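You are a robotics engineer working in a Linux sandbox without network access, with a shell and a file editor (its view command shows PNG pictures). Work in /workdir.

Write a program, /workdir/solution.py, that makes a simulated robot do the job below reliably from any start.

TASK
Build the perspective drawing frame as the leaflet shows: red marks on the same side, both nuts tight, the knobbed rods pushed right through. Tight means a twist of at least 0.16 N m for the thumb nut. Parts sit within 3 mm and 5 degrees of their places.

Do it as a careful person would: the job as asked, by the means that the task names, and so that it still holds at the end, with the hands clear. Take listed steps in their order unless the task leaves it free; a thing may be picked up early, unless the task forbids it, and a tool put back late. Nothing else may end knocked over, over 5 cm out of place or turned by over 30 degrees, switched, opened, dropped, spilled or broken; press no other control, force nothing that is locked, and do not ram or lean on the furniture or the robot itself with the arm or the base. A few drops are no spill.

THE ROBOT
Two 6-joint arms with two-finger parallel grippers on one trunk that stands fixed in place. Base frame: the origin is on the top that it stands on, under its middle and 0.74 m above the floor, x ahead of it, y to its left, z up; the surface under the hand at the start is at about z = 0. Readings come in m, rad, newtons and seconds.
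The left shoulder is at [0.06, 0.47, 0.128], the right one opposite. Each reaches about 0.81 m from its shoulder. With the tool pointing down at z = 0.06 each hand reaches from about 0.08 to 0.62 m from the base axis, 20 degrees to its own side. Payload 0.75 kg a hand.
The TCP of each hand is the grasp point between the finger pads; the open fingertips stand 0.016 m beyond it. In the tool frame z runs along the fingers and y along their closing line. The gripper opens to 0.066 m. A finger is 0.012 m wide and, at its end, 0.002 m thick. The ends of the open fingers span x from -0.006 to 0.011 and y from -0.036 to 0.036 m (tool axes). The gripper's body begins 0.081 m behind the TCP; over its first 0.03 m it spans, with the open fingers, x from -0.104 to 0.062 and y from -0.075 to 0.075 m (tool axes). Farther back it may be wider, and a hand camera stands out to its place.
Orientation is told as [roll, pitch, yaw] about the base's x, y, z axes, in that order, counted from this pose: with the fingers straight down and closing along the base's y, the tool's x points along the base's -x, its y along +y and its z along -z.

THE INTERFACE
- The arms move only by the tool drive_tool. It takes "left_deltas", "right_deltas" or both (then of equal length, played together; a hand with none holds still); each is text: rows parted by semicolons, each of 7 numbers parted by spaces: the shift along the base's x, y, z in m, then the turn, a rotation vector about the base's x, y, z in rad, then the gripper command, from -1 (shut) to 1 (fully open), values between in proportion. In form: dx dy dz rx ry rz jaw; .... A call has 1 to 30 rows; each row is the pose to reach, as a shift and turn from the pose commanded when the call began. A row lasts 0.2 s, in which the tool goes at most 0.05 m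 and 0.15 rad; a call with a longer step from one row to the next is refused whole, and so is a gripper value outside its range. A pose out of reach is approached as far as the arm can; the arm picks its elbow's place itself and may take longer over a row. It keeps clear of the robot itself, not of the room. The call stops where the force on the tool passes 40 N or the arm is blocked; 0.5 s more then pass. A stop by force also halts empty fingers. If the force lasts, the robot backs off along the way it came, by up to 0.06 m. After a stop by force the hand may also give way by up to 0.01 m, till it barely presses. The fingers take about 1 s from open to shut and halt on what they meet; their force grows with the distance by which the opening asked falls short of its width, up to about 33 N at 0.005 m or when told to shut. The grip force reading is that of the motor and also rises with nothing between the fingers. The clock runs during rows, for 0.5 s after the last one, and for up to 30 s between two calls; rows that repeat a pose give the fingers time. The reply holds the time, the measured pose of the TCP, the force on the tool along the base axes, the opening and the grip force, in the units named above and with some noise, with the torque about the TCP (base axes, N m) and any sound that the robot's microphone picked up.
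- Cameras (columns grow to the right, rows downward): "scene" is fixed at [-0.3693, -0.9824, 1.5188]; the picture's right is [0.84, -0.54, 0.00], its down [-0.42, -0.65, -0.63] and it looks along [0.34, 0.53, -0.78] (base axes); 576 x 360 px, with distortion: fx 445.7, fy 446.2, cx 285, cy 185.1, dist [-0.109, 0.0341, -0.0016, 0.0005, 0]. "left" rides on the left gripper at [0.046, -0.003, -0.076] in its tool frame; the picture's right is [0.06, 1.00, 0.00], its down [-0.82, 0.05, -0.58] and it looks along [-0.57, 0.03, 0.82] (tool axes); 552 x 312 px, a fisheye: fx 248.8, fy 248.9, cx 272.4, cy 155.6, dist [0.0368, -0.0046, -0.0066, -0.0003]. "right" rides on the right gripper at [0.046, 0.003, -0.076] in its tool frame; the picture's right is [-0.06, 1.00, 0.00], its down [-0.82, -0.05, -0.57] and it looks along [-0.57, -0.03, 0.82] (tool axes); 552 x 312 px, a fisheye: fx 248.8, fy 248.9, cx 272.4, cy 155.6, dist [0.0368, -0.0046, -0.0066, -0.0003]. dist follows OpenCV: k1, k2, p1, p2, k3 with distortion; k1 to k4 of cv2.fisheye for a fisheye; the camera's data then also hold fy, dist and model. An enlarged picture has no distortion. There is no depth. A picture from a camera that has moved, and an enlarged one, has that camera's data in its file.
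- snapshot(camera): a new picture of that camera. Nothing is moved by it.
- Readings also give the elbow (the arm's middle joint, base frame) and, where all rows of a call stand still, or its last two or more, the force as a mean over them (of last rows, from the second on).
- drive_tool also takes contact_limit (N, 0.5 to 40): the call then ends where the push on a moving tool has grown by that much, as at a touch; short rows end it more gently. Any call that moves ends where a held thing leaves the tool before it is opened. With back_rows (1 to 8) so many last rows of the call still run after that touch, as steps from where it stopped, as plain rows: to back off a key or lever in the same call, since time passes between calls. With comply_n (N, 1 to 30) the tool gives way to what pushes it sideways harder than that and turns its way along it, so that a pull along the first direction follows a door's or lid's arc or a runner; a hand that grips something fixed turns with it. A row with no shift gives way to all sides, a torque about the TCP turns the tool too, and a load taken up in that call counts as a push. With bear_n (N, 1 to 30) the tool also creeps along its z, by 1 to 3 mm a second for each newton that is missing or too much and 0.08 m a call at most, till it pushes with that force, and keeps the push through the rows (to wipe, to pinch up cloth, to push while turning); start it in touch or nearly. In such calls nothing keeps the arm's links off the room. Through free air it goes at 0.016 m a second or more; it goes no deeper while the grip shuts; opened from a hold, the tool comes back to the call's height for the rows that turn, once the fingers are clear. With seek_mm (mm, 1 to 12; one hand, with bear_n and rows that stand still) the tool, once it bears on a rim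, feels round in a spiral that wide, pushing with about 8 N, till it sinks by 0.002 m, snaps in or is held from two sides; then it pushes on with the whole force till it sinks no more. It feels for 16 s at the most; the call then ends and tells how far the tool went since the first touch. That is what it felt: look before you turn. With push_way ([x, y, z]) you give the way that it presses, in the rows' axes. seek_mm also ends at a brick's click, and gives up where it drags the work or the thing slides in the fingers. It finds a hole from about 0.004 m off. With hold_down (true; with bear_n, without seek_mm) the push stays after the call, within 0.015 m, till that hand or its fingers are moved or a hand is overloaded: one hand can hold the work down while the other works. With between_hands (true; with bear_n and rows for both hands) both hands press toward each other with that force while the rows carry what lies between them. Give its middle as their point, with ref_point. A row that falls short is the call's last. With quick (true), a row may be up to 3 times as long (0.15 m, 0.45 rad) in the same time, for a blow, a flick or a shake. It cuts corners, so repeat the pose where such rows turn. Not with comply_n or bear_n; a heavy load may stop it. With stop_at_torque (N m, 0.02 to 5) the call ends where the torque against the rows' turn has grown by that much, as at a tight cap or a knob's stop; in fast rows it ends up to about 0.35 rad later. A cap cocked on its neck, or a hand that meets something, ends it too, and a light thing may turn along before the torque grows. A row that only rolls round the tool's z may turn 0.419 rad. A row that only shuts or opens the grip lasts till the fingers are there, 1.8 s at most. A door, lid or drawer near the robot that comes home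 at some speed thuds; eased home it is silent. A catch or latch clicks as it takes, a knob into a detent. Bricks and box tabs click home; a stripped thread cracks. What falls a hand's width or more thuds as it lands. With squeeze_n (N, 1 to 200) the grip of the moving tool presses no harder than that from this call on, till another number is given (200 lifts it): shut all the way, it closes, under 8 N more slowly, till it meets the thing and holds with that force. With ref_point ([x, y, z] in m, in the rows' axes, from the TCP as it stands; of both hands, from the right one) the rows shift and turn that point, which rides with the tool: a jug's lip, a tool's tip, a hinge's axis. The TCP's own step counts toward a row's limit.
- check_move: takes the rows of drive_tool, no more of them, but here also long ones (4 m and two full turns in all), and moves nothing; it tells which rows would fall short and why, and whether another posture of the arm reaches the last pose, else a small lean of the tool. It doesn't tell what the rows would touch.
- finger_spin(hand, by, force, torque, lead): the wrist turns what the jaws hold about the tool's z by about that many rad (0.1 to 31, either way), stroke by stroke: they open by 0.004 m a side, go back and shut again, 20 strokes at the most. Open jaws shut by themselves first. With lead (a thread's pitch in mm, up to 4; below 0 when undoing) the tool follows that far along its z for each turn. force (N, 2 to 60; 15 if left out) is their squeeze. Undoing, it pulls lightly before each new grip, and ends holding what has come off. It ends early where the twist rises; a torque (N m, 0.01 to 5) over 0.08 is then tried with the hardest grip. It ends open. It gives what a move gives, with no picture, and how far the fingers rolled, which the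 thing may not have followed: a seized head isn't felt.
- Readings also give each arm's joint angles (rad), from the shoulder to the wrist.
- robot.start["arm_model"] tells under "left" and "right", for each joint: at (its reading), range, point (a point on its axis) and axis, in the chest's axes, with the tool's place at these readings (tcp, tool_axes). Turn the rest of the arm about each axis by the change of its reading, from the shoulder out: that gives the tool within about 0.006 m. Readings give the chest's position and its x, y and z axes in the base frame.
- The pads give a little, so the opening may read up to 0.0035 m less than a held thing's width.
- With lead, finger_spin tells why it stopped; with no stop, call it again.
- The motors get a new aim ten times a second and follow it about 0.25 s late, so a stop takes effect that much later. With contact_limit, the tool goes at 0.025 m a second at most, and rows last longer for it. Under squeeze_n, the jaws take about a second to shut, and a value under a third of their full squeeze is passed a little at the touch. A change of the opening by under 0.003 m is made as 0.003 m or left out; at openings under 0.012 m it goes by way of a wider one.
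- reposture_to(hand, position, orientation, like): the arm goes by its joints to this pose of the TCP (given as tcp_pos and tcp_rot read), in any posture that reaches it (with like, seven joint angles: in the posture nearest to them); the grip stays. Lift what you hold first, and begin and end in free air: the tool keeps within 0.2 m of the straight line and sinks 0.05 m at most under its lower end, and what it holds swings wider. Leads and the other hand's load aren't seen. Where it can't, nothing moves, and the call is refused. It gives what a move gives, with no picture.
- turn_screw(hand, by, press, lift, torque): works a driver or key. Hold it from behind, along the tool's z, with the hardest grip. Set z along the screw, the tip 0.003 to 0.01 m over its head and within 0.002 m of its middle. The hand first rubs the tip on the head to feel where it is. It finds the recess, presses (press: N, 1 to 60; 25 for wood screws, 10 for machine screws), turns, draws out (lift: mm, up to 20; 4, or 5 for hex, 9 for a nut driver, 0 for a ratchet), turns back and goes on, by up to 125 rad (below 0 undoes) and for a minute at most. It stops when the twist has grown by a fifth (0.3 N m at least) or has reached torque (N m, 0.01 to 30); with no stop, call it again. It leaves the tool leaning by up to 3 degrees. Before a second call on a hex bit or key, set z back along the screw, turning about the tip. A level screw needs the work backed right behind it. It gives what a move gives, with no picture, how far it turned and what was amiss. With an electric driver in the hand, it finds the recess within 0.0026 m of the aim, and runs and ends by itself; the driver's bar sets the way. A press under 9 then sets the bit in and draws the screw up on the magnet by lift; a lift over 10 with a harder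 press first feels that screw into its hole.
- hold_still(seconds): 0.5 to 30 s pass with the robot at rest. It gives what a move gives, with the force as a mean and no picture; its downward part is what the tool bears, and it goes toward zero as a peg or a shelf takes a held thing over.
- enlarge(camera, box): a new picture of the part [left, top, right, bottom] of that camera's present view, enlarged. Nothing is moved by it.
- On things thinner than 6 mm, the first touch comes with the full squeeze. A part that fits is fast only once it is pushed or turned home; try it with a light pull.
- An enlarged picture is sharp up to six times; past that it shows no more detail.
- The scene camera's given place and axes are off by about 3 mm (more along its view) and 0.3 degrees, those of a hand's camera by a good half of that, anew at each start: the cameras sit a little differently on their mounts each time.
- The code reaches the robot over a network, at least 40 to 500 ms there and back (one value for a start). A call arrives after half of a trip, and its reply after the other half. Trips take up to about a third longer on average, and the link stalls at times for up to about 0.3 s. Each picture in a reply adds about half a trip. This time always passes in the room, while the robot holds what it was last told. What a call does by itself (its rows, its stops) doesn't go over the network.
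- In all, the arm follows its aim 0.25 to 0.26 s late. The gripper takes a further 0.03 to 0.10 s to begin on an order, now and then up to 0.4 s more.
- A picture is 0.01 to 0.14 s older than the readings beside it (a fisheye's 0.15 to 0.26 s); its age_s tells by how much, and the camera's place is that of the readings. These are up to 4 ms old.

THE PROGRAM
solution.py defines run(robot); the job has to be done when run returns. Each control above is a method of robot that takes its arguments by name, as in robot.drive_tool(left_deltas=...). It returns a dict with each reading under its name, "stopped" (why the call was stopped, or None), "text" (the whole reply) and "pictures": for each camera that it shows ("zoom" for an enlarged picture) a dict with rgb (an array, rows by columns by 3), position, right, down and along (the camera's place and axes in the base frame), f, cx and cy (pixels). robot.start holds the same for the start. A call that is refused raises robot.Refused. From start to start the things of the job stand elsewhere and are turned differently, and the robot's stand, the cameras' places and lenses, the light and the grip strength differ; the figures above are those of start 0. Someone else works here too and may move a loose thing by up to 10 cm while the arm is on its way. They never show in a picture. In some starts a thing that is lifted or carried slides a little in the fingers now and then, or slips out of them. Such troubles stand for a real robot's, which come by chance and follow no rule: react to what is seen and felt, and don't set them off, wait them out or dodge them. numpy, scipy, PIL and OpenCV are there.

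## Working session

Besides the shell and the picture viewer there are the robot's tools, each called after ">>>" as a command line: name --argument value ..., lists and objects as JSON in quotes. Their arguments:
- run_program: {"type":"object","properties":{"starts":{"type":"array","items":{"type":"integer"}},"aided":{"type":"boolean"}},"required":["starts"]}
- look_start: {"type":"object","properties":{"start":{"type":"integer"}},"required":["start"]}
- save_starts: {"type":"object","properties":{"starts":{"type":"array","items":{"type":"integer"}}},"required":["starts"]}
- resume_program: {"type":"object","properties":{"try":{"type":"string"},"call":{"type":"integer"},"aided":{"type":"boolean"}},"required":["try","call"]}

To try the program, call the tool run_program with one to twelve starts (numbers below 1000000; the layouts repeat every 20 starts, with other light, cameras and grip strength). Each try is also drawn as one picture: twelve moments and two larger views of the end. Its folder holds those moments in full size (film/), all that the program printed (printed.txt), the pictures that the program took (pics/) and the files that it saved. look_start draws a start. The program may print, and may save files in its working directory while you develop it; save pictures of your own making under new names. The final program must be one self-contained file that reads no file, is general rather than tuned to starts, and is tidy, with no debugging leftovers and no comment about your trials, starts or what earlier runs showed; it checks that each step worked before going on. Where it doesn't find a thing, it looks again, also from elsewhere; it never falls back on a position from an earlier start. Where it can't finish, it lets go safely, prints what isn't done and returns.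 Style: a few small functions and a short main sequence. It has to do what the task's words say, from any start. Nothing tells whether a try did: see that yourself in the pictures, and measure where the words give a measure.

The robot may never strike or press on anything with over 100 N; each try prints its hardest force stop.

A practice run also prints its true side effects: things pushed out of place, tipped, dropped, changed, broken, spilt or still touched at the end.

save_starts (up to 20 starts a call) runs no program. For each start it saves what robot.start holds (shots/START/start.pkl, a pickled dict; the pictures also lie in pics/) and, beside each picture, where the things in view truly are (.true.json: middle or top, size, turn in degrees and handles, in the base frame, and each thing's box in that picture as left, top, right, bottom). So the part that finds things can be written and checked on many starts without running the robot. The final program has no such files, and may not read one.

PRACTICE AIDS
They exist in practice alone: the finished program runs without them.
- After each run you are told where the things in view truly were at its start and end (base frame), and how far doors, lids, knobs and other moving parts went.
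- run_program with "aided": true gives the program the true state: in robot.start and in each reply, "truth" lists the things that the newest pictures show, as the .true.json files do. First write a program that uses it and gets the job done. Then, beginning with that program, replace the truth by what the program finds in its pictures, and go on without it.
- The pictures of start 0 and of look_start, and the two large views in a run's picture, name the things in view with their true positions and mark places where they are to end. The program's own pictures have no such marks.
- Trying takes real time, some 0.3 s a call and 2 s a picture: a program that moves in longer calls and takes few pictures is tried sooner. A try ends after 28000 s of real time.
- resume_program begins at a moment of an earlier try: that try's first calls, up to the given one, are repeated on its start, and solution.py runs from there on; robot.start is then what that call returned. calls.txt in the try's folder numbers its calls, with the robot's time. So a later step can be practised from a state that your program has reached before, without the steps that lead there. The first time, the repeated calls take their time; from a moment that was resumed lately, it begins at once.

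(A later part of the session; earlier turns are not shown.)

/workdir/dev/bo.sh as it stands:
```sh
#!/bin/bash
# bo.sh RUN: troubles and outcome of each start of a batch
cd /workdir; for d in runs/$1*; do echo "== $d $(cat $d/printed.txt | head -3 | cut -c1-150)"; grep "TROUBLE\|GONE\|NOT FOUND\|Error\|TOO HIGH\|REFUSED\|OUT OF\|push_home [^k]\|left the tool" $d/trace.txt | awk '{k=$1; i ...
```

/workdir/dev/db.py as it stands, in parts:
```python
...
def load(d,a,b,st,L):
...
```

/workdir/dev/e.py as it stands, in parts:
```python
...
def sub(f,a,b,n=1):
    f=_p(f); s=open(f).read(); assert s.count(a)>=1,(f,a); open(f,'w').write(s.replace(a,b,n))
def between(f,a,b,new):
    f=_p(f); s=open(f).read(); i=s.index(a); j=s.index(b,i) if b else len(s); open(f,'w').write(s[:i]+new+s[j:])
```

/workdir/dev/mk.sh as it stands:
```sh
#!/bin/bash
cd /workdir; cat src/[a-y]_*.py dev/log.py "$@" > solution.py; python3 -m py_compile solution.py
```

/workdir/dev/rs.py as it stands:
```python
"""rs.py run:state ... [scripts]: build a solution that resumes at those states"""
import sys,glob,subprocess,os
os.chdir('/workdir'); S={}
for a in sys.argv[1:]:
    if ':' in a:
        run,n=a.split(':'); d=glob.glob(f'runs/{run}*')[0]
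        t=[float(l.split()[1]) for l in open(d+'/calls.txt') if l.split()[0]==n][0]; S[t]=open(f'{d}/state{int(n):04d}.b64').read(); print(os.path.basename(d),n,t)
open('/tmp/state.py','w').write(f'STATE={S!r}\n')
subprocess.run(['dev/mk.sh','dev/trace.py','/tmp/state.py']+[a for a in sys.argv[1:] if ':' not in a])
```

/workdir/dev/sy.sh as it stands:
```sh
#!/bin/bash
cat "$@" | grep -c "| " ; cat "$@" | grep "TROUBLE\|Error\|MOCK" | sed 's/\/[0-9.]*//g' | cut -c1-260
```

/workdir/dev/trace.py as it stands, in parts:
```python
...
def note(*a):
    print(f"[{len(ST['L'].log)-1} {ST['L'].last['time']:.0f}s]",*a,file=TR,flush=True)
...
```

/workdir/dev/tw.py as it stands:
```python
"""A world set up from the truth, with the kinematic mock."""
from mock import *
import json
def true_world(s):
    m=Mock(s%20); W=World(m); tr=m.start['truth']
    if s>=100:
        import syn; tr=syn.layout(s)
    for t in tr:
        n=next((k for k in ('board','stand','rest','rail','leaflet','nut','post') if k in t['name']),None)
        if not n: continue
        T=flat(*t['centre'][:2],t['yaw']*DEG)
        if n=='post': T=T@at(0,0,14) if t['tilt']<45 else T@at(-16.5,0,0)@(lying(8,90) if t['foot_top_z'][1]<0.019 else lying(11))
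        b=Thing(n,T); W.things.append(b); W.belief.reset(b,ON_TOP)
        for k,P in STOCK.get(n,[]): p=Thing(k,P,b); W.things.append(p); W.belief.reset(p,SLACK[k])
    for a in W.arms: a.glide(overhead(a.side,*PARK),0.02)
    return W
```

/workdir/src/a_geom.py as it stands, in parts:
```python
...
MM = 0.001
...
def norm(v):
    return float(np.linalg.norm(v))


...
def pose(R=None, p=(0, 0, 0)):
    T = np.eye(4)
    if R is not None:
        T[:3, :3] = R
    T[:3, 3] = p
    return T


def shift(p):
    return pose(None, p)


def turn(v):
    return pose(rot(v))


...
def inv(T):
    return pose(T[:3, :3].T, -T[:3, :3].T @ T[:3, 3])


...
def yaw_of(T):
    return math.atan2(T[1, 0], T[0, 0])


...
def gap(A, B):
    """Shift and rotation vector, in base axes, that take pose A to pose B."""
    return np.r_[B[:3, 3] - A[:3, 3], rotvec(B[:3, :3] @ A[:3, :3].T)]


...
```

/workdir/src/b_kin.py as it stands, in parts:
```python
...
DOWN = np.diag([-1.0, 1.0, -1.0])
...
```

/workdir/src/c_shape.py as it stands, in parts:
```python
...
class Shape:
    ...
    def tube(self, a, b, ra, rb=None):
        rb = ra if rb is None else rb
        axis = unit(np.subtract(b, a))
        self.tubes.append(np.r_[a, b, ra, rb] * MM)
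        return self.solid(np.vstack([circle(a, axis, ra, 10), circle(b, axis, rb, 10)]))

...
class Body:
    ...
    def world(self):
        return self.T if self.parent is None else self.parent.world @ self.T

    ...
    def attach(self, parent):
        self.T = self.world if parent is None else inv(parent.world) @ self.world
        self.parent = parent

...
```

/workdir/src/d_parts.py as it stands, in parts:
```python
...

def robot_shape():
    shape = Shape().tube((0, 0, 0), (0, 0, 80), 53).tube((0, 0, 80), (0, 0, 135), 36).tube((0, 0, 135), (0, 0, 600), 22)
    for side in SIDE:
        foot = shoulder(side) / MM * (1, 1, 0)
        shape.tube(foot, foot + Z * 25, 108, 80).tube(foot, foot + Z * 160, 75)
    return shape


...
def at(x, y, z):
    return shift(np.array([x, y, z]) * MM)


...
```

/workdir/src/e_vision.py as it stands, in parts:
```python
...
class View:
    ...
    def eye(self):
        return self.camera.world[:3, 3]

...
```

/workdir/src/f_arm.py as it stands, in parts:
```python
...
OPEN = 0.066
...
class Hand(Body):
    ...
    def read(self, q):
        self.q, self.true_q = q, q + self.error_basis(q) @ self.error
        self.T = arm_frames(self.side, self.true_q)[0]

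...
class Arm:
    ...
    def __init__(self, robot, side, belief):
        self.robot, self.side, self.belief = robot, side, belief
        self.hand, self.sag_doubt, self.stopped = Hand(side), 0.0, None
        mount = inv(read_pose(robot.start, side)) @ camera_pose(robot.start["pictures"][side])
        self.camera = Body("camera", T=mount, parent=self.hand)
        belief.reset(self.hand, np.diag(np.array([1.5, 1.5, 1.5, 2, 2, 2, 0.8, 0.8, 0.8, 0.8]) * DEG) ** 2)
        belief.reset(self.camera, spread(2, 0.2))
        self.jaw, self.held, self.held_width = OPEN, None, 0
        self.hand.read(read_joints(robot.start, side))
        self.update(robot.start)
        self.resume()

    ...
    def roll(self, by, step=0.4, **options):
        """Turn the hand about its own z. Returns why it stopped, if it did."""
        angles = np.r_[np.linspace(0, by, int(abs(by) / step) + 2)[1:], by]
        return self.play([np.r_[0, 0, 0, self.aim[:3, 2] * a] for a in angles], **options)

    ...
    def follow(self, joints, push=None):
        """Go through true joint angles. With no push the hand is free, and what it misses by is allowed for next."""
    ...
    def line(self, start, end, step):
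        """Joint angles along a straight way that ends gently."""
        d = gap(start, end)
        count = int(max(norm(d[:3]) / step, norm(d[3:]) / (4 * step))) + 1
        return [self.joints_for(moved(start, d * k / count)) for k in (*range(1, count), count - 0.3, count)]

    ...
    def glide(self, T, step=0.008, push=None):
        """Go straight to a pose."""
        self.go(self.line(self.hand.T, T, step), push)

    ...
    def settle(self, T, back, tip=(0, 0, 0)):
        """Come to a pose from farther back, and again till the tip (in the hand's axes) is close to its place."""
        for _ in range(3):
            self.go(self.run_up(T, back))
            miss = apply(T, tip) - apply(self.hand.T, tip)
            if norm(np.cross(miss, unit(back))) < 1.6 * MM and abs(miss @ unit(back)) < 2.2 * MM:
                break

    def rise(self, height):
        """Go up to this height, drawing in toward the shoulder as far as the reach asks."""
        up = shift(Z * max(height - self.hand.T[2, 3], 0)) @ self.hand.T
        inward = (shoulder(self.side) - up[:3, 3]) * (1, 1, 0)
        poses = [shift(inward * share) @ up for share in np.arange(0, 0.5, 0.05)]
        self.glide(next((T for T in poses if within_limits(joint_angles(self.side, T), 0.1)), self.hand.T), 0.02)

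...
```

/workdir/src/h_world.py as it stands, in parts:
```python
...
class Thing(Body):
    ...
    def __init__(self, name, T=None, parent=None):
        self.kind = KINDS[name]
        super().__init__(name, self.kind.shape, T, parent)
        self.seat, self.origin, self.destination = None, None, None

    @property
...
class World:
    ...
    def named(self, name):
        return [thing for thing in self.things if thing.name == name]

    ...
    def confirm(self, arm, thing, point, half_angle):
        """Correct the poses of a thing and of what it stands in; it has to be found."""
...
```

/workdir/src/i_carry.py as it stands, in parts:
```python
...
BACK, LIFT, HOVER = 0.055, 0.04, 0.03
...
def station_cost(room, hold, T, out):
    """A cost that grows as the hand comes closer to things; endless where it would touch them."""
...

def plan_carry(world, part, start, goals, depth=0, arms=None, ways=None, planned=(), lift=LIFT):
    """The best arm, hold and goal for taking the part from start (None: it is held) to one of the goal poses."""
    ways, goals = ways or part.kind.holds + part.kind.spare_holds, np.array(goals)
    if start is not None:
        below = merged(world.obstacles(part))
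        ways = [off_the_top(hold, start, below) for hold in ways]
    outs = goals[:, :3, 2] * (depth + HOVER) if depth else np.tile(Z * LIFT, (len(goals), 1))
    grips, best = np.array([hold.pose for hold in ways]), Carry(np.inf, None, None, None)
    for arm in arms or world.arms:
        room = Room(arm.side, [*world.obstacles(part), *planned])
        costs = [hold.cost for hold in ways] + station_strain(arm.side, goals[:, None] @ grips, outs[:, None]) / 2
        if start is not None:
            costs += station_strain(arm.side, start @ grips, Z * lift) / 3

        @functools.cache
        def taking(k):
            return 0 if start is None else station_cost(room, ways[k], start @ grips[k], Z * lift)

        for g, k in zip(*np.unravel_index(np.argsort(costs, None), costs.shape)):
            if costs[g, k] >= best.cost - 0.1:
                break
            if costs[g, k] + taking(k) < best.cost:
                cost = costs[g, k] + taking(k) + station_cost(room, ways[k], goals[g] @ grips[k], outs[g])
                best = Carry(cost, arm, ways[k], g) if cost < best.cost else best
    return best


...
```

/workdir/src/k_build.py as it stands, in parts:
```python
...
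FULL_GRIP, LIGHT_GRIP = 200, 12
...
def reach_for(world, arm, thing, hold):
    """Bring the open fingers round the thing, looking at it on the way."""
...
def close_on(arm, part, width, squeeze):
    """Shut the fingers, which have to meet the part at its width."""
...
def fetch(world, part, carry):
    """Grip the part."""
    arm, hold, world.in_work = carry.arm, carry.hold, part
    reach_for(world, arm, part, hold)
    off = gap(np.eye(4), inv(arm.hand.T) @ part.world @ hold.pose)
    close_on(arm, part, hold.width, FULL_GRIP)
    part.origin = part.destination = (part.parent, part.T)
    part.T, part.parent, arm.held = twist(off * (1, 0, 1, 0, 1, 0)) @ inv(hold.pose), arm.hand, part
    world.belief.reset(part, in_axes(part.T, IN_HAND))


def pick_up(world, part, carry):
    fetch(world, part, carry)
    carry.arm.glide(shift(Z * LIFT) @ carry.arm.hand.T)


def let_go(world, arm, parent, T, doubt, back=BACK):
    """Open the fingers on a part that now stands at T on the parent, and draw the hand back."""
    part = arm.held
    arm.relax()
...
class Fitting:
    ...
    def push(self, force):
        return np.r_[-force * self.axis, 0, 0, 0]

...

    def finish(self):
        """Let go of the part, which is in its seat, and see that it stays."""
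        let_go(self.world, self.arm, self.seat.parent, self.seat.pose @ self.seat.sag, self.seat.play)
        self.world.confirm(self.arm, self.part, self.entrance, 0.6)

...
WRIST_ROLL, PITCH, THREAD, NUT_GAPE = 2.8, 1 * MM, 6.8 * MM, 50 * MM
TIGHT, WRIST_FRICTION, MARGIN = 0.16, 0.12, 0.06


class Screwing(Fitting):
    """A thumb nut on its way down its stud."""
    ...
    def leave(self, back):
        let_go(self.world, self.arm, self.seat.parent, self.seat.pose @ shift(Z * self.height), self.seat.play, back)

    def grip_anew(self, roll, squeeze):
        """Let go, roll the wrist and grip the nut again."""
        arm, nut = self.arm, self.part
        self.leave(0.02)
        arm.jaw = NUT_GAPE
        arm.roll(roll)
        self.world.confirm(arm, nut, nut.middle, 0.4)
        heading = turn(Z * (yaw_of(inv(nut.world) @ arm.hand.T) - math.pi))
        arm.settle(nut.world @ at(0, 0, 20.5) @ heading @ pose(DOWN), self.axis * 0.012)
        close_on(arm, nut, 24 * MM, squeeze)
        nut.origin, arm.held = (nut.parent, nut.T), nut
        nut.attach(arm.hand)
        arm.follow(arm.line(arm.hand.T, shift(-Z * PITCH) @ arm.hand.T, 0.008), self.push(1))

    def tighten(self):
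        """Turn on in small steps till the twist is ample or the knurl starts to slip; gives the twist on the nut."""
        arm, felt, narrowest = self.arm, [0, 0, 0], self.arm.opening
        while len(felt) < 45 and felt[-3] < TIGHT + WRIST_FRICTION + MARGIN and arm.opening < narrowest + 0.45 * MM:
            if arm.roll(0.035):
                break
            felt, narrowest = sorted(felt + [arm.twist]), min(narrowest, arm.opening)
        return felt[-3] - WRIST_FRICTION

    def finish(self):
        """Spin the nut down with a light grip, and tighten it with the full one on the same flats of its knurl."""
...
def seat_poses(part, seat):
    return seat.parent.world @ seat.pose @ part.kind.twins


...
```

```bash
cd /workdir; cat dev/e.py; python3 - <<'EOF'
exec(open('/workdir/dev/e.py').read())
sub('d_parts','''        shape.tube(foot, foot + Z * 25, 108, 80).tube(foot, foot + Z * 160, 75)''','''        shape.tube(foot, foot + Z * 80, 108, 120).tube(foot + Z * 80, foot + Z * 160, 120, 65)''')
sub('d_parts','''def robot_shape():
''','''def robot_shape():
    """The trunk, and the arms' bases with the berth that the robot gives them."""
''')
sub('k_build','''def pick_up(world, part, carry):
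    fetch(world, part, carry)
    carry.arm.glide(shift(Z * LIFT) @ carry.arm.hand.T)
''','''def pick_up(world, part, carry):
    """Grip the part and lift it; out of a hole, so high that it comes free even if it slides in the fingers."""
    arm, in_hole = carry.arm, part.parent in world.named("stand")
    fetch(world, part, carry)
    arm.glide(shift(Z * LIFT) @ arm.hand.T)
    if in_hole:
        arm.rise(arm.hand.T[2, 3] + LIFT)
''')
sub('k_build','''    """Grip the part."""
    arm, hold, world.in_work = carry.arm, carry.hold, part
    reach_for(world, arm, part, hold)
''','''    """Grip the part. The hand's pose is kept among its misses unless that works."""
    arm, hold, world.in_work = carry.arm, carry.hold, part
    part.misses.append(part.world @ hold.pose)
    reach_for(world, arm, part, hold)
''')
sub('k_build','''    close_on(arm, part, hold.width, FULL_GRIP)
    part.origin =''','''    close_on(arm, part, hold.width, FULL_GRIP)
    part.misses.pop()
    part.origin =''')
sub('h_world','''        self.seat, self.origin, self.destination = None, None, None
''','''        self.seat, self.origin, self.destination, self.misses = None, None, None, []
''')
sub('i_carry','''def plan_carry(world''','''def shunning(part, T):
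    """A cost for gripping the part with the hand at or near a pose in which it has missed it."""
    return sum(2 * math.exp(-(norm(gap(miss, T) / np.repeat([0.03, 0.6], 3))) ** 2) for miss in part.misses)


def plan_carry(world''')
sub('i_carry','''            return 0 if start is None else station_cost(room, ways[k], start @ grips[k], Z * lift)
''','''            if start is None:
                return 0
            return station_cost(room, ways[k], start @ grips[k], Z * lift) + shunning(part, start @ grips[k])
''')
sub('k_build','''TIGHT, WRIST_FRICTION, MARGIN = 0.16, 0.12, 0.06
''','''# Twists in N m, and the share of the motor's torque beyond its idle friction that is taken to reach the nut.
TIGHT, AMPLE, EFFICIENCY = 0.16, 0.23, 0.8
''')
between('k_build','''        arm, felt, narrowest = self.arm, [0, 0, 0]''','''    def finish(self):
        """Spin''','''        arm, felt, narrowest, twist = self.arm, [0, 0], self.arm.opening, 0
        while len(felt) < 45 and twist < AMPLE and arm.opening < narrowest + 0.45 * MM and not arm.roll(0.035):
            felt, narrowest = felt + [arm.twist], min(narrowest, arm.opening)
            twist = max(twist, EFFICIENCY * (np.mean(felt[-3:]) - np.mean(arm.idle_twists)))
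        return twist

''')
sub('k_build','''        arm.roll(roll)
''','''        if not arm.roll(roll) and roll < -1:
            arm.idle_twists.append(-arm.twist)
''')
sub('k_build','''"""Let go, roll the wrist and grip the nut again."""''','''"""Let go, roll the wrist back, which tells its friction, and grip the nut again."""''')
sub('f_arm','''        self.jaw, self.held, self.held_width = OPEN, None, 0
''','''        self.jaw, self.held, self.held_width, self.idle_twists = OPEN, None, 0, [0.08]
''')
EOF
diff -r keep/src_044 src | grep -c '^[<>]'; grep -n "def tighten" -A 24 src/k_build.py
```

```text
import re
def _p(f): return f if '/' in f else f'/workdir/src/{f}.py'
def sub(f,a,b,n=1):
    f=_p(f); s=open(f).read(); assert s.count(a)>=1,(f,a); open(f,'w').write(s.replace(a,b,n))
def between(f,a,b,new):
    f=_p(f); s=open(f).read(); i=s.index(a); j=s.index(b,i) if b else len(s); open(f,'w').write(s[:i]+new+s[j:])
45
325:    def tighten(self):
326-        """Turn on in small steps till the twist is ample or the knurl starts to slip; gives the twist on the nut."""
327-        arm, felt, narrowest, twist = self.arm, [0, 0], self.arm.opening, 0
328-        while len(felt) < 45 and twist < AMPLE and arm.opening < narrowest + 0.45 * MM and not arm.roll(0.035):
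329-            felt, narrowest = felt + [arm.twist], min(narrowest, arm.opening)
330-            twist = max(twist, EFFICIENCY * (np.mean(felt[-3:]) - np.mean(arm.idle_twists)))
331-        return twist
332-
333-    def finish(self):
334-        """Spin the nut down with a light grip, and tighten it with the full one on the same flats of its knurl."""
335-        arm = self.arm
336-        arm.grip(0, squeeze_n=LIGHT_GRIP)
337-        for _ in range(14):
338-            first = arm.rolled
339-            seated = arm.roll(WRIST_ROLL - first, 0.25, stop_at_torque=0.05)
340-            self.height = max(self.height - (arm.rolled - first) / (2 * math.pi) * PITCH, 0)
341-            if seated:
342-                self.grip_anew(-math.pi * (arm.rolled > 0.5), FULL_GRIP)
343-                torque = self.tighten()
344-                if torque > TIGHT:
345-                    print(f"A thumb nut is tightened with about {torque:.2f} N m.")
346-                    self.height = 0
347-                    return self.leave(BACK)
348-            self.grip_anew(-WRIST_ROLL - arm.rolled, LIGHT_GRIP)
349-        self.leave(BACK)
```

```bash
cd /workdir/dev; export OMP_NUM_THREADS=1; (timeout 560 python3 p1.py 0 2 4 6 8 10 12 14 16 18 > /tmp/p1a.txt 2>&1 &) ; timeout 560 python3 p1.py 17 1 3 5 7 9 11 13 15 19 > /tmp/p1b.txt 2>&1; sleep 5; ./sy.sh /tmp/p1a.txt /tmp/p1b.txt; head -1 /tmp/p1b.txt | cut -c1-400
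```

```text
18
17 pos:l0/0.0 >(210,200,14) B(200,20,-77) 37s upr:l16/0.5 upr:l0/0.0 rod:l8/0.1 rod:l0/0.0 rod:l0/0.0 rai:r-12/2.1 nut:r0/2.1 nut:r0/2.5 >(190,-25,25) nut:l0/2.5 kno:r-45/2.1 kno:r-45/2.2 pos:l16/1.5 pee:l16/1.8 | 72s sim 832
```

```bash
cd /workdir/dev; export OMP_NUM_THREADS=1; (timeout 570 python3 p1.py 18 100 102 104 106 108 110 112 114 116 118 > /tmp/p1a.txt 2>&1 &) ; timeout 570 python3 p1.py 19 101 103 105 107 109 111 113 115 117 119 > /tmp/p1b.txt 2>&1; sleep 3; ./sy.sh /tmp/p1a.txt /tmp/p1b.txt; cd ..; dev/mk.sh dev/trace.py
```

```text
22
```

>>> run_program --starts '[410,417,324,440,441,442,443,444]' --aided true

```text
start 410: the program ran to its end; ended at 1634 s after 740 calls; force stops 0; side effects: none; picture: runs/048_start410/film.png
truly, at the start (base frame, m): weighted base board middle [0.252, 0.072, 0.019], turned 21.0 degrees; drilled upright middle [0.288, 0.39, 0.09], turned -120.0 degrees; drilled upright middle [0.255, 0.334, 0.09], turned -120.0 degrees; plain grid rod middle [0.231, 0.425, 0.085], turned -123.0 degrees; plain grid rod middle [0.204, 0.39, 0.085], turned -120.0 degrees; plain grid rod middle [0.182, 0.351, 0.085], turned -120.0 degrees; sight post middle [0.383, 0.476, 0.031], turned -2.0 degrees; peep sight middle [0.16, 0.308, 0.043], turned -120.0 degrees; knobbed grid rod middle [0.384, -0.234, 0.02], turned 165.0 degrees; knobbed grid rod middle [0.432, -0.247, 0.02], turned 165.0 degrees; head rail middle [0.163, -0.239, 0.008], turned 49.0 degrees; thumb nut middle [0.451, 0.078, 0.009], turned 93.0 degrees; thumb nut middle [0.504, -0.227, 0.009], turned -98.0 degrees; drilled stand middle [0.223, 0.347, 0.015], turned -120.0 degrees; notched rest middle [0.409, -0.238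, 0.012], turned -105.0 degrees; leaflet middle [0.615, 0.1, 0.133], turned -91.0 degrees
truly, at the end (base frame, m): weighted base board middle [0.22, 0.036, 0.019], turned -92.0 degrees; drilled upright middle [0.281, -0.057, 0.097], turned -93.0 degrees; drilled upright middle [0.288, 0.124, 0.097], turned -94.0 degrees; plain grid rod middle [0.293, -0.007, 0.092], turned -96.0 degrees; plain grid rod middle [0.295, 0.033, 0.092], turned 39.0 degrees; plain grid rod middle [0.296, 0.073, 0.092], turned -51.0 degrees; sight post middle [0.144, 0.039, 0.042], turned -92.0 degrees; peep sight middle [0.144, 0.04, 0.085], turned 88.0 degrees; knobbed grid rod middle [0.285, 0.029, 0.116], turned 178.0 degrees; knobbed grid rod middle [0.285, 0.029, 0.076], turned 178.0 degrees; head rail middle [0.289, 0.033, 0.165], turned -92.0 degrees; thumb nut middle [0.288, 0.124, 0.181], turned -20.0 degrees; thumb nut middle [0.281, -0.057, 0.181], turned -55.0 degrees; drilled stand middle [0.222, 0.348, 0.015], turned -120.0 degrees; notched rest middle [0.408, -0.237, 0.012], turned -105.0 degrees
A thumb nut is tightened with about 0.18 N m.
A thumb nut is tightened with about 0.17 N m.
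The frame is built, and its parts are seen to be in their places.

start 417: the program ran to its end; ended at 1560 s after 661 calls; force stops 0; side effects: none; picture: runs/048_start417/film.png
truly, at the start (base frame, m): weighted base board middle [0.357, -0.127, 0.019], turned -82.0 degrees; drilled upright middle [0.416, 0.247, 0.09], turned -88.0 degrees; drilled upright middle [0.419, 0.182, 0.09], turned -88.0 degrees; plain grid rod middle [0.344, 0.247, 0.085], turned -88.0 degrees; plain grid rod middle [0.346, 0.202, 0.085], turned -88.0 degrees; plain grid rod middle [0.347, 0.157, 0.085], turned -88.0 degrees; sight post middle [0.238, 0.137, 0.031], turned 110.0 degrees; peep sight middle [0.351, 0.109, 0.043], turned -88.0 degrees; knobbed grid rod middle [0.302, -0.395, 0.02], turned 167.0 degrees; knobbed grid rod middle [0.351, -0.406, 0.02], turned 167.0 degrees; head rail middle [0.12, -0.185, 0.008], turned 135.0 degrees; thumb nut middle [0.579, -0.402, 0.009], turned 21.0 degrees; thumb nut middle [0.506, -0.466, 0.009], turned 51.0 degrees; drilled stand middle [0.384, 0.175, 0.015], turned -88.0 degrees; leaflet middle [0.615, -0.082, 0.133], turned -83.0 degrees; notched rest middle [0.327, -0.398, 0.012], turned -102.0 degrees
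truly, at the end (base frame, m): weighted base board middle [0.194, -0.042, 0.019], turned -88.0 degrees; drilled upright middle [0.262, -0.131, 0.097], turned -89.0 degrees; drilled upright middle [0.256, 0.051, 0.097], turned -91.0 degrees; plain grid rod middle [0.27, -0.08, 0.092], turned -114.0 degrees; plain grid rod middle [0.269, -0.04, 0.092], turned 24.0 degrees; plain grid rod middle [0.268, 0.0, 0.092], turned -48.0 degrees; sight post middle [0.119, -0.045, 0.042], turned -88.0 degrees; peep sight middle [0.119, -0.045, 0.085], turned -88.0 degrees; knobbed grid rod middle [0.259, -0.046, 0.116], turned -178.0 degrees; knobbed grid rod middle [0.26, -0.046, 0.076], turned -179.0 degrees; head rail middle [0.263, -0.041, 0.165], turned -88.0 degrees; thumb nut middle [0.262, -0.131, 0.181], turned 69.0 degrees; thumb nut middle [0.256, 0.051, 0.181], turned 61.0 degrees; notched rest middle [0.327, -0.397, 0.012], turned -102.0 degrees; drilled stand middle [0.382, 0.176, 0.015], turned -88.0 degrees
A thumb nut is tightened with about 0.21 N m.
A thumb nut is tightened with about 0.21 N m.
The frame is built, and its parts are seen to be in their places.

start 324: the program ran to its end; ended at 1316 s after 673 calls; force stops 0; side effects: none; picture: runs/048_start324/film.png
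truly, at the start (base frame, m): weighted base board middle [0.226, 0.078, 0.019], turned -28.0 degrees; drilled upright middle [0.293, 0.442, 0.09], turned -55.0 degrees; drilled upright middle [0.33, 0.389, 0.09], turned -55.0 degrees; plain grid rod middle [0.232, 0.403, 0.085], turned -55.0 degrees; plain grid rod middle [0.258, 0.366, 0.085], turned -55.0 degrees; plain grid rod middle [0.283, 0.329, 0.085], turned -55.0 degrees; sight post middle [0.444, 0.126, 0.031], turned -110.0 degrees; peep sight middle [0.312, 0.291, 0.043], turned -55.0 degrees; knobbed grid rod middle [0.31, -0.225, 0.02], turned 175.0 degrees; knobbed grid rod middle [0.36, -0.229, 0.02], turned 175.0 degrees; head rail middle [0.186, -0.225, 0.008], turned -108.0 degrees; thumb nut middle [0.454, -0.097, 0.009], turned -21.0 degrees; thumb nut middle [0.519, -0.143, 0.009], turned -116.0 degrees; notched rest middle [0.335, -0.224, 0.012], turned -95.0 degrees; leaflet middle [0.586, 0.153, 0.133], turned -89.0 degrees; drilled stand middle [0.304, 0.365, 0.015], turned -55.0 degrees
truly, at the end (base frame, m): weighted base board middle [0.224, 0.021, 0.019], turned -84.0 degrees; drilled upright middle [0.298, -0.063, 0.097], turned -86.0 degrees; drilled upright middle [0.279, 0.118, 0.097], turned -87.0 degrees; plain grid rod middle [0.303, -0.011, 0.092], turned -18.0 degrees; plain grid rod middle [0.298, 0.029, 0.092], turned -84.0 degrees; plain grid rod middle [0.294, 0.069, 0.092], turned -81.0 degrees; sight post middle [0.149, 0.014, 0.042], turned 96.0 degrees; peep sight middle [0.149, 0.014, 0.085], turned -84.0 degrees; knobbed grid rod middle [0.289, 0.023, 0.116], turned -174.0 degrees; knobbed grid rod middle [0.289, 0.023, 0.076], turned -174.0 degrees; head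 rail middle [0.292, 0.028, 0.165], turned -84.0 degrees; thumb nut middle [0.298, -0.063, 0.181], turned 2.0 degrees; thumb nut middle [0.279, 0.118, 0.181], turned -66.0 degrees; drilled stand middle [0.303, 0.365, 0.015], turned -55.0 degrees; notched rest middle [0.334, -0.224, 0.012], turned -95.0 degrees
A thumb nut is tightened with about 0.19 N m.
A thumb nut is tightened with about 0.16 N m.
The frame is built, and its parts are seen to be in their places.

start 440: the program ran to its end; ended at 1567 s after 737 calls; force stops 0; side effects: none; picture: runs/048_start440/film.png
truly, at the start (base frame, m): weighted base board middle [0.271, -0.028, 0.019], turned 1.0 degrees; drilled upright middle [0.37, 0.285, 0.09], turned -91.0 degrees; drilled upright middle [0.369, 0.22, 0.09], turned -91.0 degrees; plain grid rod middle [0.298, 0.289, 0.085], turned -91.0 degrees; plain grid rod middle [0.297, 0.244, 0.085], turned -91.0 degrees; plain grid rod middle [0.296, 0.199, 0.085], turned -91.0 degrees; sight post middle [0.213, 0.323, 0.031], turned -69.0 degrees; peep sight middle [0.297, 0.151, 0.043], turned -91.0 degrees; knobbed grid rod middle [0.34, -0.387, 0.02], turned 170.0 degrees; knobbed grid rod middle [0.389, -0.395, 0.02], turned 170.0 degrees; head rail middle [0.145, -0.246, 0.008], turned 132.0 degrees; thumb nut middle [0.443, -0.135, 0.009], turned 166.0 degrees; thumb nut middle [0.472, -0.278, 0.009], turned -139.0 degrees; drilled stand middle [0.334, 0.215, 0.015], turned -91.0 degrees; leaflet middle [0.622, -0.15, 0.133], turned -95.0 degrees; notched rest middle [0.365, -0.388, 0.012], turned -99.0 degrees
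truly, at the end (base frame, m): weighted base board middle [0.211, -0.037, 0.019], turned -103.0 degrees; drilled upright middle [0.253, -0.14, 0.097], turned -105.0 degrees; drilled upright middle [0.295, 0.037, 0.097], turned -106.0 degrees; plain grid rod middle [0.275, -0.093, 0.092], turned -102.0 degrees; plain grid rod middle [0.293, -0.015, 0.092], turned 9.0 degrees; plain grid rod middle [0.284, -0.054, 0.092], turned -31.0 degrees; sight post middle [0.137, -0.019, 0.042], turned -103.0 degrees; peep sight middle [0.137, -0.019, 0.085], turned -104.0 degrees; knobbed grid rod middle [0.273, -0.057, 0.076], turned 166.0 degrees; knobbed grid rod middle [0.273, -0.057, 0.116], turned 167.0 degrees; head rail middle [0.278, -0.052, 0.165], turned -103.0 degrees; thumb nut middle [0.295, 0.037, 0.181], turned 82.0 degrees; thumb nut middle [0.253, -0.14, 0.181], turned -106.0 degrees; notched rest middle [0.363, -0.387, 0.012], turned -99.0 degrees; drilled stand middle [0.333, 0.216, 0.015], turned -91.0 degrees
A thumb nut is tightened with about 0.23 N m.
A thumb nut is tightened with about 0.19 N m.
The frame is built, and its parts are seen to be in their places.

start 441: the program ran to its end; ended at 1331 s after 695 calls; force stops 0; side effects: none; picture: runs/048_start441/film.png
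truly, at the start (base frame, m): weighted base board middle [0.309, 0.025, 0.019], turned -92.0 degrees; drilled upright middle [0.291, 0.362, 0.09], turned -106.0 degrees; drilled upright middle [0.273, 0.299, 0.09], turned -106.0 degrees; plain grid rod middle [0.222, 0.384, 0.085], turned -106.0 degrees; plain grid rod middle [0.21, 0.341, 0.085], turned -106.0 degrees; plain grid rod middle [0.198, 0.297, 0.085], turned -106.0 degrees; sight post middle [0.371, 0.189, 0.031], turned 121.0 degrees; peep sight middle [0.187, 0.25, 0.043], turned -106.0 degrees; knobbed grid rod middle [0.221, -0.251, 0.02], turned 164.0 degrees; knobbed grid rod middle [0.269, -0.264, 0.02], turned 164.0 degrees; head rail middle [0.132, -0.128, 0.008], turned -95.0 degrees; thumb nut middle [0.346, -0.181, 0.009], turned 34.0 degrees; thumb nut middle [0.368, -0.232, 0.009], turned -156.0 degrees; notched rest middle [0.246, -0.254, 0.012], turned -106.0 degrees; drilled stand middle [0.238, 0.304, 0.015], turned -106.0 degrees; leaflet middle [0.583, 0.017, 0.133], turned -90.0 degrees
truly, at the end (base frame, m): weighted base board middle [0.219, 0.028, 0.019], turned -90.0 degrees; drilled upright middle [0.284, -0.063, 0.097], turned -92.0 degrees; drilled upright middle [0.284, 0.119, 0.097], turned -93.0 degrees; plain grid rod middle [0.294, -0.012, 0.092], turned -112.0 degrees; plain grid rod middle [0.294, 0.028, 0.092], turned 24.0 degrees; plain grid rod middle [0.294, 0.068, 0.092], turned -90.0 degrees; sight post middle [0.144, 0.028, 0.042], turned 90.0 degrees; peep sight middle [0.144, 0.028, 0.085], turned 90.0 degrees; knobbed grid rod middle [0.284, 0.023, 0.116], turned 180.0 degrees; knobbed grid rod middle [0.284, 0.023, 0.076], turned 180.0 degrees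; head rail middle [0.287, 0.027, 0.165], turned -90.0 degrees; thumb nut middle [0.284, -0.063, 0.181], turned 91.0 degrees; thumb nut middle [0.284, 0.119, 0.181], turned 104.0 degrees; drilled stand middle [0.238, 0.304, 0.015], turned -106.0 degrees; notched rest middle [0.244, -0.254, 0.012], turned -106.0 degrees
A thumb nut is tightened with about 0.24 N m.
A thumb nut is tightened with about 0.22 N m.
The frame is built, and its parts are seen to be in their places.

start 442: the program ran to its end; ended at 1512 s after 752 calls; force stops 0; side effects: none; picture: runs/048_start442/film.png
truly, at the start (base frame, m): weighted base board middle [0.334, -0.016, 0.019], turned -81.0 degrees; drilled upright middle [0.275, 0.359, 0.09], turned -57.0 degrees; drilled upright middle [0.31, 0.305, 0.09], turned -57.0 degrees; plain grid rod middle [0.213, 0.322, 0.085], turned -57.0 degrees; plain grid rod middle [0.237, 0.285, 0.085], turned -57.0 degrees; plain grid rod middle [0.262, 0.247, 0.085], turned -57.0 degrees; sight post middle [0.508, 0.033, 0.031], turned 1.0 degrees; peep sight middle [0.29, 0.208, 0.043], turned -57.0 degrees; knobbed grid rod middle [0.334, -0.307, 0.02], turned -171.0 degrees; knobbed grid rod middle [0.384, -0.299, 0.02], turned -171.0 degrees; head rail middle [0.118, -0.235, 0.008], turned 95.0 degrees; thumb nut middle [0.468, -0.188, 0.009], turned 154.0 degrees; thumb nut middle [0.505, -0.277, 0.009], turned 102.0 degrees; notched rest middle [0.359, -0.3, 0.012], turned -81.0 degrees; drilled stand middle [0.284, 0.282, 0.015], turned -57.0 degrees; leaflet middle [0.643, -0.002, 0.133], turned -91.0 degrees
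truly, at the end (base frame, m): weighted base board middle [0.218, 0.008, 0.019], turned -102.0 degrees; drilled upright middle [0.264, -0.094, 0.097], turned -103.0 degrees; drilled upright middle [0.3, 0.084, 0.097], turned -103.0 degrees; plain grid rod middle [0.284, -0.047, 0.092], turned -12.0 degrees; plain grid rod middle [0.3, 0.032, 0.092], turned -102.0 degrees; plain grid rod middle [0.292, -0.007, 0.092], turned -104.0 degrees; sight post middle [0.145, 0.023, 0.042], turned -101.0 degrees; peep sight middle [0.144, 0.022, 0.085], turned -101.0 degrees; knobbed grid rod middle [0.281, -0.01, 0.076], turned 168.0 degrees; knobbed grid rod middle [0.281, -0.01, 0.116], turned 169.0 degrees; head rail middle [0.286, -0.006, 0.165], turned -101.0 degrees; thumb nut middle [0.264, -0.094, 0.181], turned -109.0 degrees; thumb nut middle [0.3, 0.084, 0.182], turned 31.0 degrees; drilled stand middle [0.283, 0.282, 0.015], turned -57.0 degrees; notched rest middle [0.358, -0.3, 0.012], turned -81.0 degrees
A thumb nut is tightened with about 0.23 N m.
A thumb nut is tightened with about 0.26 N m.
The frame is built, and its parts are seen to be in their places.

start 443: the program ran to its end; ended at 2012 s after 868 calls; force stops 0; side effects: none; picture: runs/048_start443/film.png
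truly, at the start (base frame, m): weighted base board middle [0.384, 0.043, 0.019], turned 177.0 degrees; drilled upright middle [0.252, 0.345, 0.09], turned -90.0 degrees; drilled upright middle [0.252, 0.28, 0.09], turned -90.0 degrees; plain grid rod middle [0.18, 0.348, 0.085], turned -90.0 degrees; plain grid rod middle [0.18, 0.303, 0.085], turned -90.0 degrees; plain grid rod middle [0.18, 0.258, 0.085], turned -90.0 degrees; sight post middle [0.47, 0.186, 0.031], turned 11.0 degrees; peep sight middle [0.183, 0.21, 0.043], turned -90.0 degrees; knobbed grid rod middle [0.315, -0.229, 0.02], turned -177.0 degrees; knobbed grid rod middle [0.365, -0.225, 0.02], turned -177.0 degrees; head rail middle [0.178, -0.237, 0.008], turned -140.0 degrees; thumb nut middle [0.427, -0.106, 0.009], turned 26.0 degrees; thumb nut middle [0.542, -0.184, 0.009], turned -160.0 degrees; notched rest middle [0.339, -0.224, 0.012], turned -86.0 degrees; drilled stand middle [0.217, 0.275, 0.015], turned -90.0 degrees; leaflet middle [0.645, 0.146, 0.133], turned -91.0 degrees
truly, at the end (base frame, m): weighted base board middle [0.202, 0.018, 0.019], turned -103.0 degrees; drilled upright middle [0.244, -0.086, 0.097], turned -105.0 degrees; drilled upright middle [0.286, 0.091, 0.097], turned -105.0 degrees; plain grid rod middle [0.266, -0.038, 0.092], turned 121.0 degrees; plain grid rod middle [0.275, 0.0, 0.092], turned -55.0 degrees; plain grid rod middle [0.284, 0.039, 0.092], turned -100.0 degrees; sight post middle [0.128, 0.035, 0.042], turned -103.0 degrees; peep sight middle [0.128, 0.035, 0.085], turned -104.0 degrees; knobbed grid rod middle [0.264, -0.003, 0.116], turned 167.0 degrees; knobbed grid rod middle [0.264, -0.002, 0.076], turned 166.0 degrees; head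 rail middle [0.268, 0.001, 0.165], turned -103.0 degrees; thumb nut middle [0.244, -0.086, 0.181], turned 52.0 degrees; thumb nut middle [0.286, 0.091, 0.181], turned 99.0 degrees; drilled stand middle [0.216, 0.276, 0.015], turned -90.0 degrees; notched rest middle [0.338, -0.224, 0.012], turned -87.0 degrees
A thumb nut is tightened with about 0.24 N m.
A thumb nut is tightened with about 0.23 N m.
The frame is built, and its parts are seen to be in their places.

start 444: the program ran to its end; ended at 1494 s after 719 calls; force stops 0; side effects: none; picture: runs/048_start444/film.png
truly, at the start (base frame, m): weighted base board middle [0.226, 0.078, 0.019], turned -28.0 degrees; drilled upright middle [0.293, 0.442, 0.09], turned -55.0 degrees; drilled upright middle [0.33, 0.389, 0.09], turned -55.0 degrees; plain grid rod middle [0.232, 0.403, 0.085], turned -55.0 degrees; plain grid rod middle [0.258, 0.366, 0.085], turned -55.0 degrees; plain grid rod middle [0.283, 0.329, 0.085], turned -55.0 degrees; sight post middle [0.444, 0.126, 0.031], turned -110.0 degrees; peep sight middle [0.312, 0.291, 0.043], turned -55.0 degrees; knobbed grid rod middle [0.31, -0.225, 0.02], turned 175.0 degrees; knobbed grid rod middle [0.36, -0.229, 0.02], turned 175.0 degrees; head rail middle [0.186, -0.225, 0.008], turned -108.0 degrees; thumb nut middle [0.454, -0.097, 0.009], turned -21.0 degrees; thumb nut middle [0.519, -0.143, 0.009], turned -116.0 degrees; notched rest middle [0.335, -0.224, 0.012], turned -95.0 degrees; drilled stand middle [0.304, 0.365, 0.015], turned -55.0 degrees; leaflet middle [0.586, 0.153, 0.133], turned -89.0 degrees
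truly, at the end (base frame, m): weighted base board middle [0.224, 0.021, 0.019], turned -85.0 degrees; drilled upright middle [0.298, -0.063, 0.097], turned -85.0 degrees; drilled upright middle [0.281, 0.118, 0.097], turned -87.0 degrees; plain grid rod middle [0.299, 0.028, 0.092], turned 27.0 degrees; plain grid rod middle [0.295, 0.068, 0.092], turned -85.0 degrees; plain grid rod middle [0.302, -0.011, 0.092], turned -87.0 degrees; sight post middle [0.149, 0.015, 0.042], turned 95.0 degrees; peep sight middle [0.149, 0.014, 0.085], turned -85.0 degrees; knobbed grid rod middle [0.29, 0.023, 0.116], turned -175.0 degrees; knobbed grid rod middle [0.29, 0.023, 0.076], turned -175.0 degrees; head rail middle [0.293, 0.028, 0.165], turned -84.0 degrees; thumb nut middle [0.298, -0.063, 0.181], turned -1.0 degrees; drilled stand middle [0.304, 0.365, 0.015], turned -55.0 degrees; notched rest middle [0.334, -0.224, 0.012], turned -95.0 degrees
A thumb nut is tightened with about 0.24 N m.
A thumb nut is tightened with about 0.24 N m.
The frame is built, and its parts are seen to be in their places.
```

```bash
cd /workdir; cp -r src keep/src_048; dev/bo.sh 048 | grep -v "thumb nut\|frame is built" ; python3 dev/nt2.py 048 | cut -c1-130; python3 -c "
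import pickle
L=pickle.load(open('runs/048_start444/log.pkl','rb'))
for k in range(len(L)-1,0,-1):
    n=[(t['centre'],t['tilt']) for t in L[k][2].get('truth') or [] if 'nut' in t['name']]
    if len(n)==2: print(k,len(L),n); break
"
```

```text
[30 50s] finds -> leaflet NOT FOUND
[50 171s] finds -> post NOT FOUND
[80 253s] finds -> leaflet NOT FOUND
[251 706s]    r n7 to (169.1 -249.3 60.9) miss (0.6 -0.1 -12.8)(0.1 -0.2 -0.2) F(-1.2 -0.3 -0.5) op 0.0 sag(0 0 0 0 0 0) stop
324 297 r gf 21 free 0.052 yaw 14..7 n9 op 21.2..22.0 21 21 20 26 27 23 25 28 22
324 325 r gf 21 free 0.052 yaw 6..1 n6 op 21.6..22.3 25 29 31 27 29 29
324 439 l gf 20 free 0.062 yaw -57..-66 n9 op 21.2..22.0 20 22 26 25 21 31 24 28 21
410 342 r gf 21 free 0.067 yaw -44..-57 n13 op 21.4..22.1 19 21 24 25 25 28 25 28 30 30 28 27 32
410 446 l gf 21 free 0.055 yaw 7..-7 n13 op 21.4..21.9 11 18 20 15 14 16 23 23 21 23 23 19 17
410 477 l gf 22 free 0.055 yaw -7..-14 n27 op 22.2..0.0 20 19 18 22 20 16 21 10 6 -0 5 2 4 10 4 14 16 17 20 -1 10 17 5 8
410 523 l gf 21 free 0.055 yaw -15..-18 n4 op 21.8..22.1 21 22 21 28
410 545 l gf 21 free 0.055 yaw -19..-20 n4 op 21.6..22.1 23 29 27 29
417 321 r gf 25 free 0.079 yaw 82..66 n13 op 21.3..21.8 18 14 20 26 25 25 29 29 36 31 35 34 36
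417 446 l gf 25 free 0.052 yaw 74..61 n12 op 21.3..21.8 20 21 25 25 26 25 31 27 33 33 29 29
440 351 r gf 23 free 0.062 yaw -92..-107 n13 op 21.3..22.0 21 21 24 26 28 29 31 28 32 34 35 35 35
440 468 l gf 23 free 0.053 yaw 99..82 n14 op 21.3..22.0 14 19 19 22 22 21 22 27 28 26 31 26 30 27
441 305 r gf 27 free 0.051 yaw 108..89 n12 op 21.4..21.4 20 18 17 23 24 25 30 28 33 34 36 38
441 421 l gf 27 free 0.065 yaw 122..104 n16 op 21.4..22.1 24 23 20 25 24 26 30 31 33 38 32 31 36 33 33 37
442 343 r gf 33 free 0.055 yaw -96..-111 n10 op 21.1..21.5 21 27 25 27 27 31 31 32 36 37
442 459 l gf 34 free 0.077 yaw 167..83 n43 op 21.1..21.1 10 8 8 12 10 7 7 11 6 9 11 10 9 7 9 12 6 9 12 12 9 9 9 12
442 520 l gf 33 free 0.077 yaw 48..31 n11 op 21.1..21.5 31 25 26 28 32 33 29 31 36 42 43
443 384 r gf 32 free 0.058 yaw 66..50 n10 op 21.2..21.2 18 20 22 26 28 25 27 33 35 39
443 503 l gf 32 free 0.042 yaw -142..134 n43 op 21.2..21.2 10 9 11 7 8 11 8 5 7 7 6 7 7 7 9 8 7 10 7 8 5 5 6 9
443 564 l gf 32 free 0.042 yaw 114..99 n10 op 21.2..21.6 30 36 32 31 23 29 32 34 33 34
444 310 r gf 32 free 0.059 yaw 17..-4 n13 op 21.1..21.5 16 21 21 25 26 30 26 31 36 32 36 31 42
444 431 l gf 33 free 0.051 yaw 162..150 n9 op 21.1..21.5 25 23 24 31 28 32 33 36 36
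719 720 [([0.298, -0.063, 0.181], 0), ([0.281, 0.118, 0.181], 0)]
```

```bash
cd /workdir; grep "=====" runs/048_start410/trace.txt | sed -n 7,11p; ls runs/048_start410/state*| tail -7 | tr '\n' ' '; cat > dev/nx.py <<'EOF'

def resumed(w):
    for a in w.arms: a.idle_twists=[0.06]
    for t in w.things: t.misses=[]
    for nut in w.named('nut'):
        seat=nut.seat; carry=plan_carry(w,nut,nut.world,seat_poses(nut,seat)[:1],0,ways=nut.kind.holds,lift=0)
        fetch(w,nut,carry); arm=carry.arm; f=Screwing(w,arm,seat,np.eye(4)); f.height=0
        for rep in range(3):
            for dx,dz in ((0,20.5),(2.5,20.5),(5,20.5),(2.5,18.5)):
                f.leave(0.02); arm.jaw=NUT_GAPE; arm.roll(-1.0-0.7*rep-arm.rolled)
                w.confirm(arm,nut,nut.middle,0.4)
                heading=turn(Z*(yaw_of(inv(nut.world)@arm.hand.T)-math.pi))
                arm.settle(nut.world@at(0,0,dz)@heading@pose(DOWN)@at(-dx,0,0),f.axis*0.012)
                close_on(arm,nut,24*MM,FULL_GRIP); nut.origin,arm.held=(nut.parent,nut.T),nut; nut.attach(arm.hand)
                arm.follow(arm.line(arm.hand.T,shift(-Z*PITCH)@arm.hand.T,0.008),f.push(1))
                tw,op=[],[]
                for k in range(20):
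                    if arm.roll(0.035) or arm.opening<0.02: break
                    tw.append(arm.twist); op.append(arm.opening*1e3)
                note('EXP',arm.side[0],dx,dz,f'best {max(np.mean(tw[i:i+3]) for i in range(max(len(tw)-2,1))):.2f} mean {np.mean(tw):.2f}',' '.join(f'{t*100:.0f}' for t in tw),'|',''.join(f'{min(max((o-21)*5,0),9):.0f}' for o in op))
        f.leave(BACK)
EOF
```

```text
[230 608s] install ===== rail
[253 662s] install ===== nut
[357 907s] install ===== nut
[551 1287s] install ===== knobbed rod
[617 1387s] install ===== knobbed rod
runs/048_start410/state0253.b64 runs/048_start410/state0357.b64 runs/048_start410/state0551.b64 runs/048_start410/state0617.b64 runs/048_start410/state0684.b64 runs/048_start410/state0708.b64 runs/048_start410/state0730.b64 
```

```bash
cd /workdir; python3 dev/rs.py 048_start410:551 dev/nx.py
```

```text
048_start410 551 1287.1
```

>>> resume_program --try "048_start410" --call 551 --aided true

```text
start 410: the program ran to its end; ended at 1723 s after 317 calls; force stops 0; side effects: none; picture: runs/049_start410/film.png
truly, at the start (base frame, m): weighted base board middle [0.252, 0.072, 0.019], turned 21.0 degrees; drilled upright middle [0.288, 0.39, 0.09], turned -120.0 degrees; drilled upright middle [0.255, 0.334, 0.09], turned -120.0 degrees; plain grid rod middle [0.231, 0.425, 0.085], turned -123.0 degrees; plain grid rod middle [0.204, 0.39, 0.085], turned -120.0 degrees; plain grid rod middle [0.182, 0.351, 0.085], turned -120.0 degrees; sight post middle [0.383, 0.476, 0.031], turned -2.0 degrees; peep sight middle [0.16, 0.308, 0.043], turned -120.0 degrees; knobbed grid rod middle [0.384, -0.234, 0.02], turned 165.0 degrees; knobbed grid rod middle [0.432, -0.247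, 0.02], turned 165.0 degrees; head rail middle [0.163, -0.239, 0.008], turned 49.0 degrees; thumb nut middle [0.451, 0.078, 0.009], turned 93.0 degrees; thumb nut middle [0.504, -0.227, 0.009], turned -98.0 degrees; drilled stand middle [0.223, 0.347, 0.015], turned -120.0 degrees; notched rest middle [0.409, -0.238, 0.012], turned -105.0 degrees; leaflet middle [0.615, 0.1, 0.133], turned -91.0 degrees
truly, at the end (base frame, m): weighted base board middle [0.22, 0.036, 0.019], turned -92.0 degrees; drilled upright middle [0.28, -0.057, 0.097], turned -93.0 degrees; drilled upright middle [0.287, 0.124, 0.097], turned -94.0 degrees; plain grid rod middle [0.293, -0.007, 0.092], turned -95.0 degrees; plain grid rod middle [0.293, 0.033, 0.092], turned 38.0 degrees; plain grid rod middle [0.295, 0.073, 0.092], turned -52.0 degrees; sight post middle [0.383, 0.476, 0.031], turned -2.0 degrees; peep sight middle [0.159, 0.308, 0.043], turned -120.0 degrees; knobbed grid rod middle [0.384, -0.234, 0.02], turned 165.0 degrees; knobbed grid rod middle [0.432, -0.247, 0.02], turned 165.0 degrees; head rail middle [0.286, 0.033, 0.165], turned -92.0 degrees; thumb nut middle [0.286, 0.124, 0.182], turned -73.0 degrees; thumb nut middle [0.279, -0.057, 0.182], turned -55.0 degrees; drilled stand middle [0.221, 0.347, 0.015], turned -120.0 degrees; leaflet middle [0.615, 0.1, 0.133], turned -91.0 degrees; notched rest middle [0.409, -0.238, 0.012], turned -105.0 degrees
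Not done: the fingers missed the nut
```

```bash
cd /workdir; grep "EXP\|TROUBLE" runs/049*/trace.txt | cut -d' ' -f4- | sort -s -k1,3
```

```text
l 0 20.5 best 0.23 mean 0.15 25 20 21 21 24 24 14 19 20 3 10 7 9 1 11 8 11 16 16 15 | 34666788886442100000
l 0 20.5 best 0.25 mean 0.18 8 13 16 21 24 26 24 24 20 22 14 7 | 222223444621
l 0 20.5 best 0.22 mean 0.12 19 20 24 22 10 4 9 -2 6 8 12 14 17 17 5 12 20 4 | 889966421000000000
l 2.5 18.5 best 0.31 mean 0.19 -5 -4 2 21 28 34 32 28 26 27 26 23 24 22 20 23 9 18 9 13 | 44222346668889997644
l 2.5 18.5 best 0.19 mean 0.12 8 9 7 8 2 -6 2 7 12 19 15 18 19 15 22 16 16 17 24 17 | 99866422222222222222
l 2.5 20.5 best 0.33 mean 0.20 26 32 35 31 34 27 25 25 24 21 22 19 22 11 1 11 4 10 11 17 | 22344667899999642210
l 2.5 20.5 best 0.33 mean 0.25 12 16 27 28 32 33 34 31 30 27 30 31 27 27 28 23 23 13 9 12 | 22222234666789999644
l 2.5 20.5 best 0.19 mean 0.13 19 19 14 13 12 15 17 14 6 16 10 9 7 2 -5 8 18 19 18 20 | 99999999988664322222
l 5 20.5 best 0.31 mean 0.18 -5 9 21 31 29 32 24 26 23 18 25 25 13 17 14 15 18 12 7 12 | 43234466899999999999
l 5 20.5 best 0.32 mean 0.18 5 2 3 -1 -0 5 16 25 35 36 26 29 23 27 26 24 26 18 22 19 | 98664322346678999999
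l 5 20.5 best 0.27 mean 0.14 26 27 28 26 23 18 18 13 17 15 18 10 7 5 7 2 -5 1 13 21 | 68999999999998664222
```

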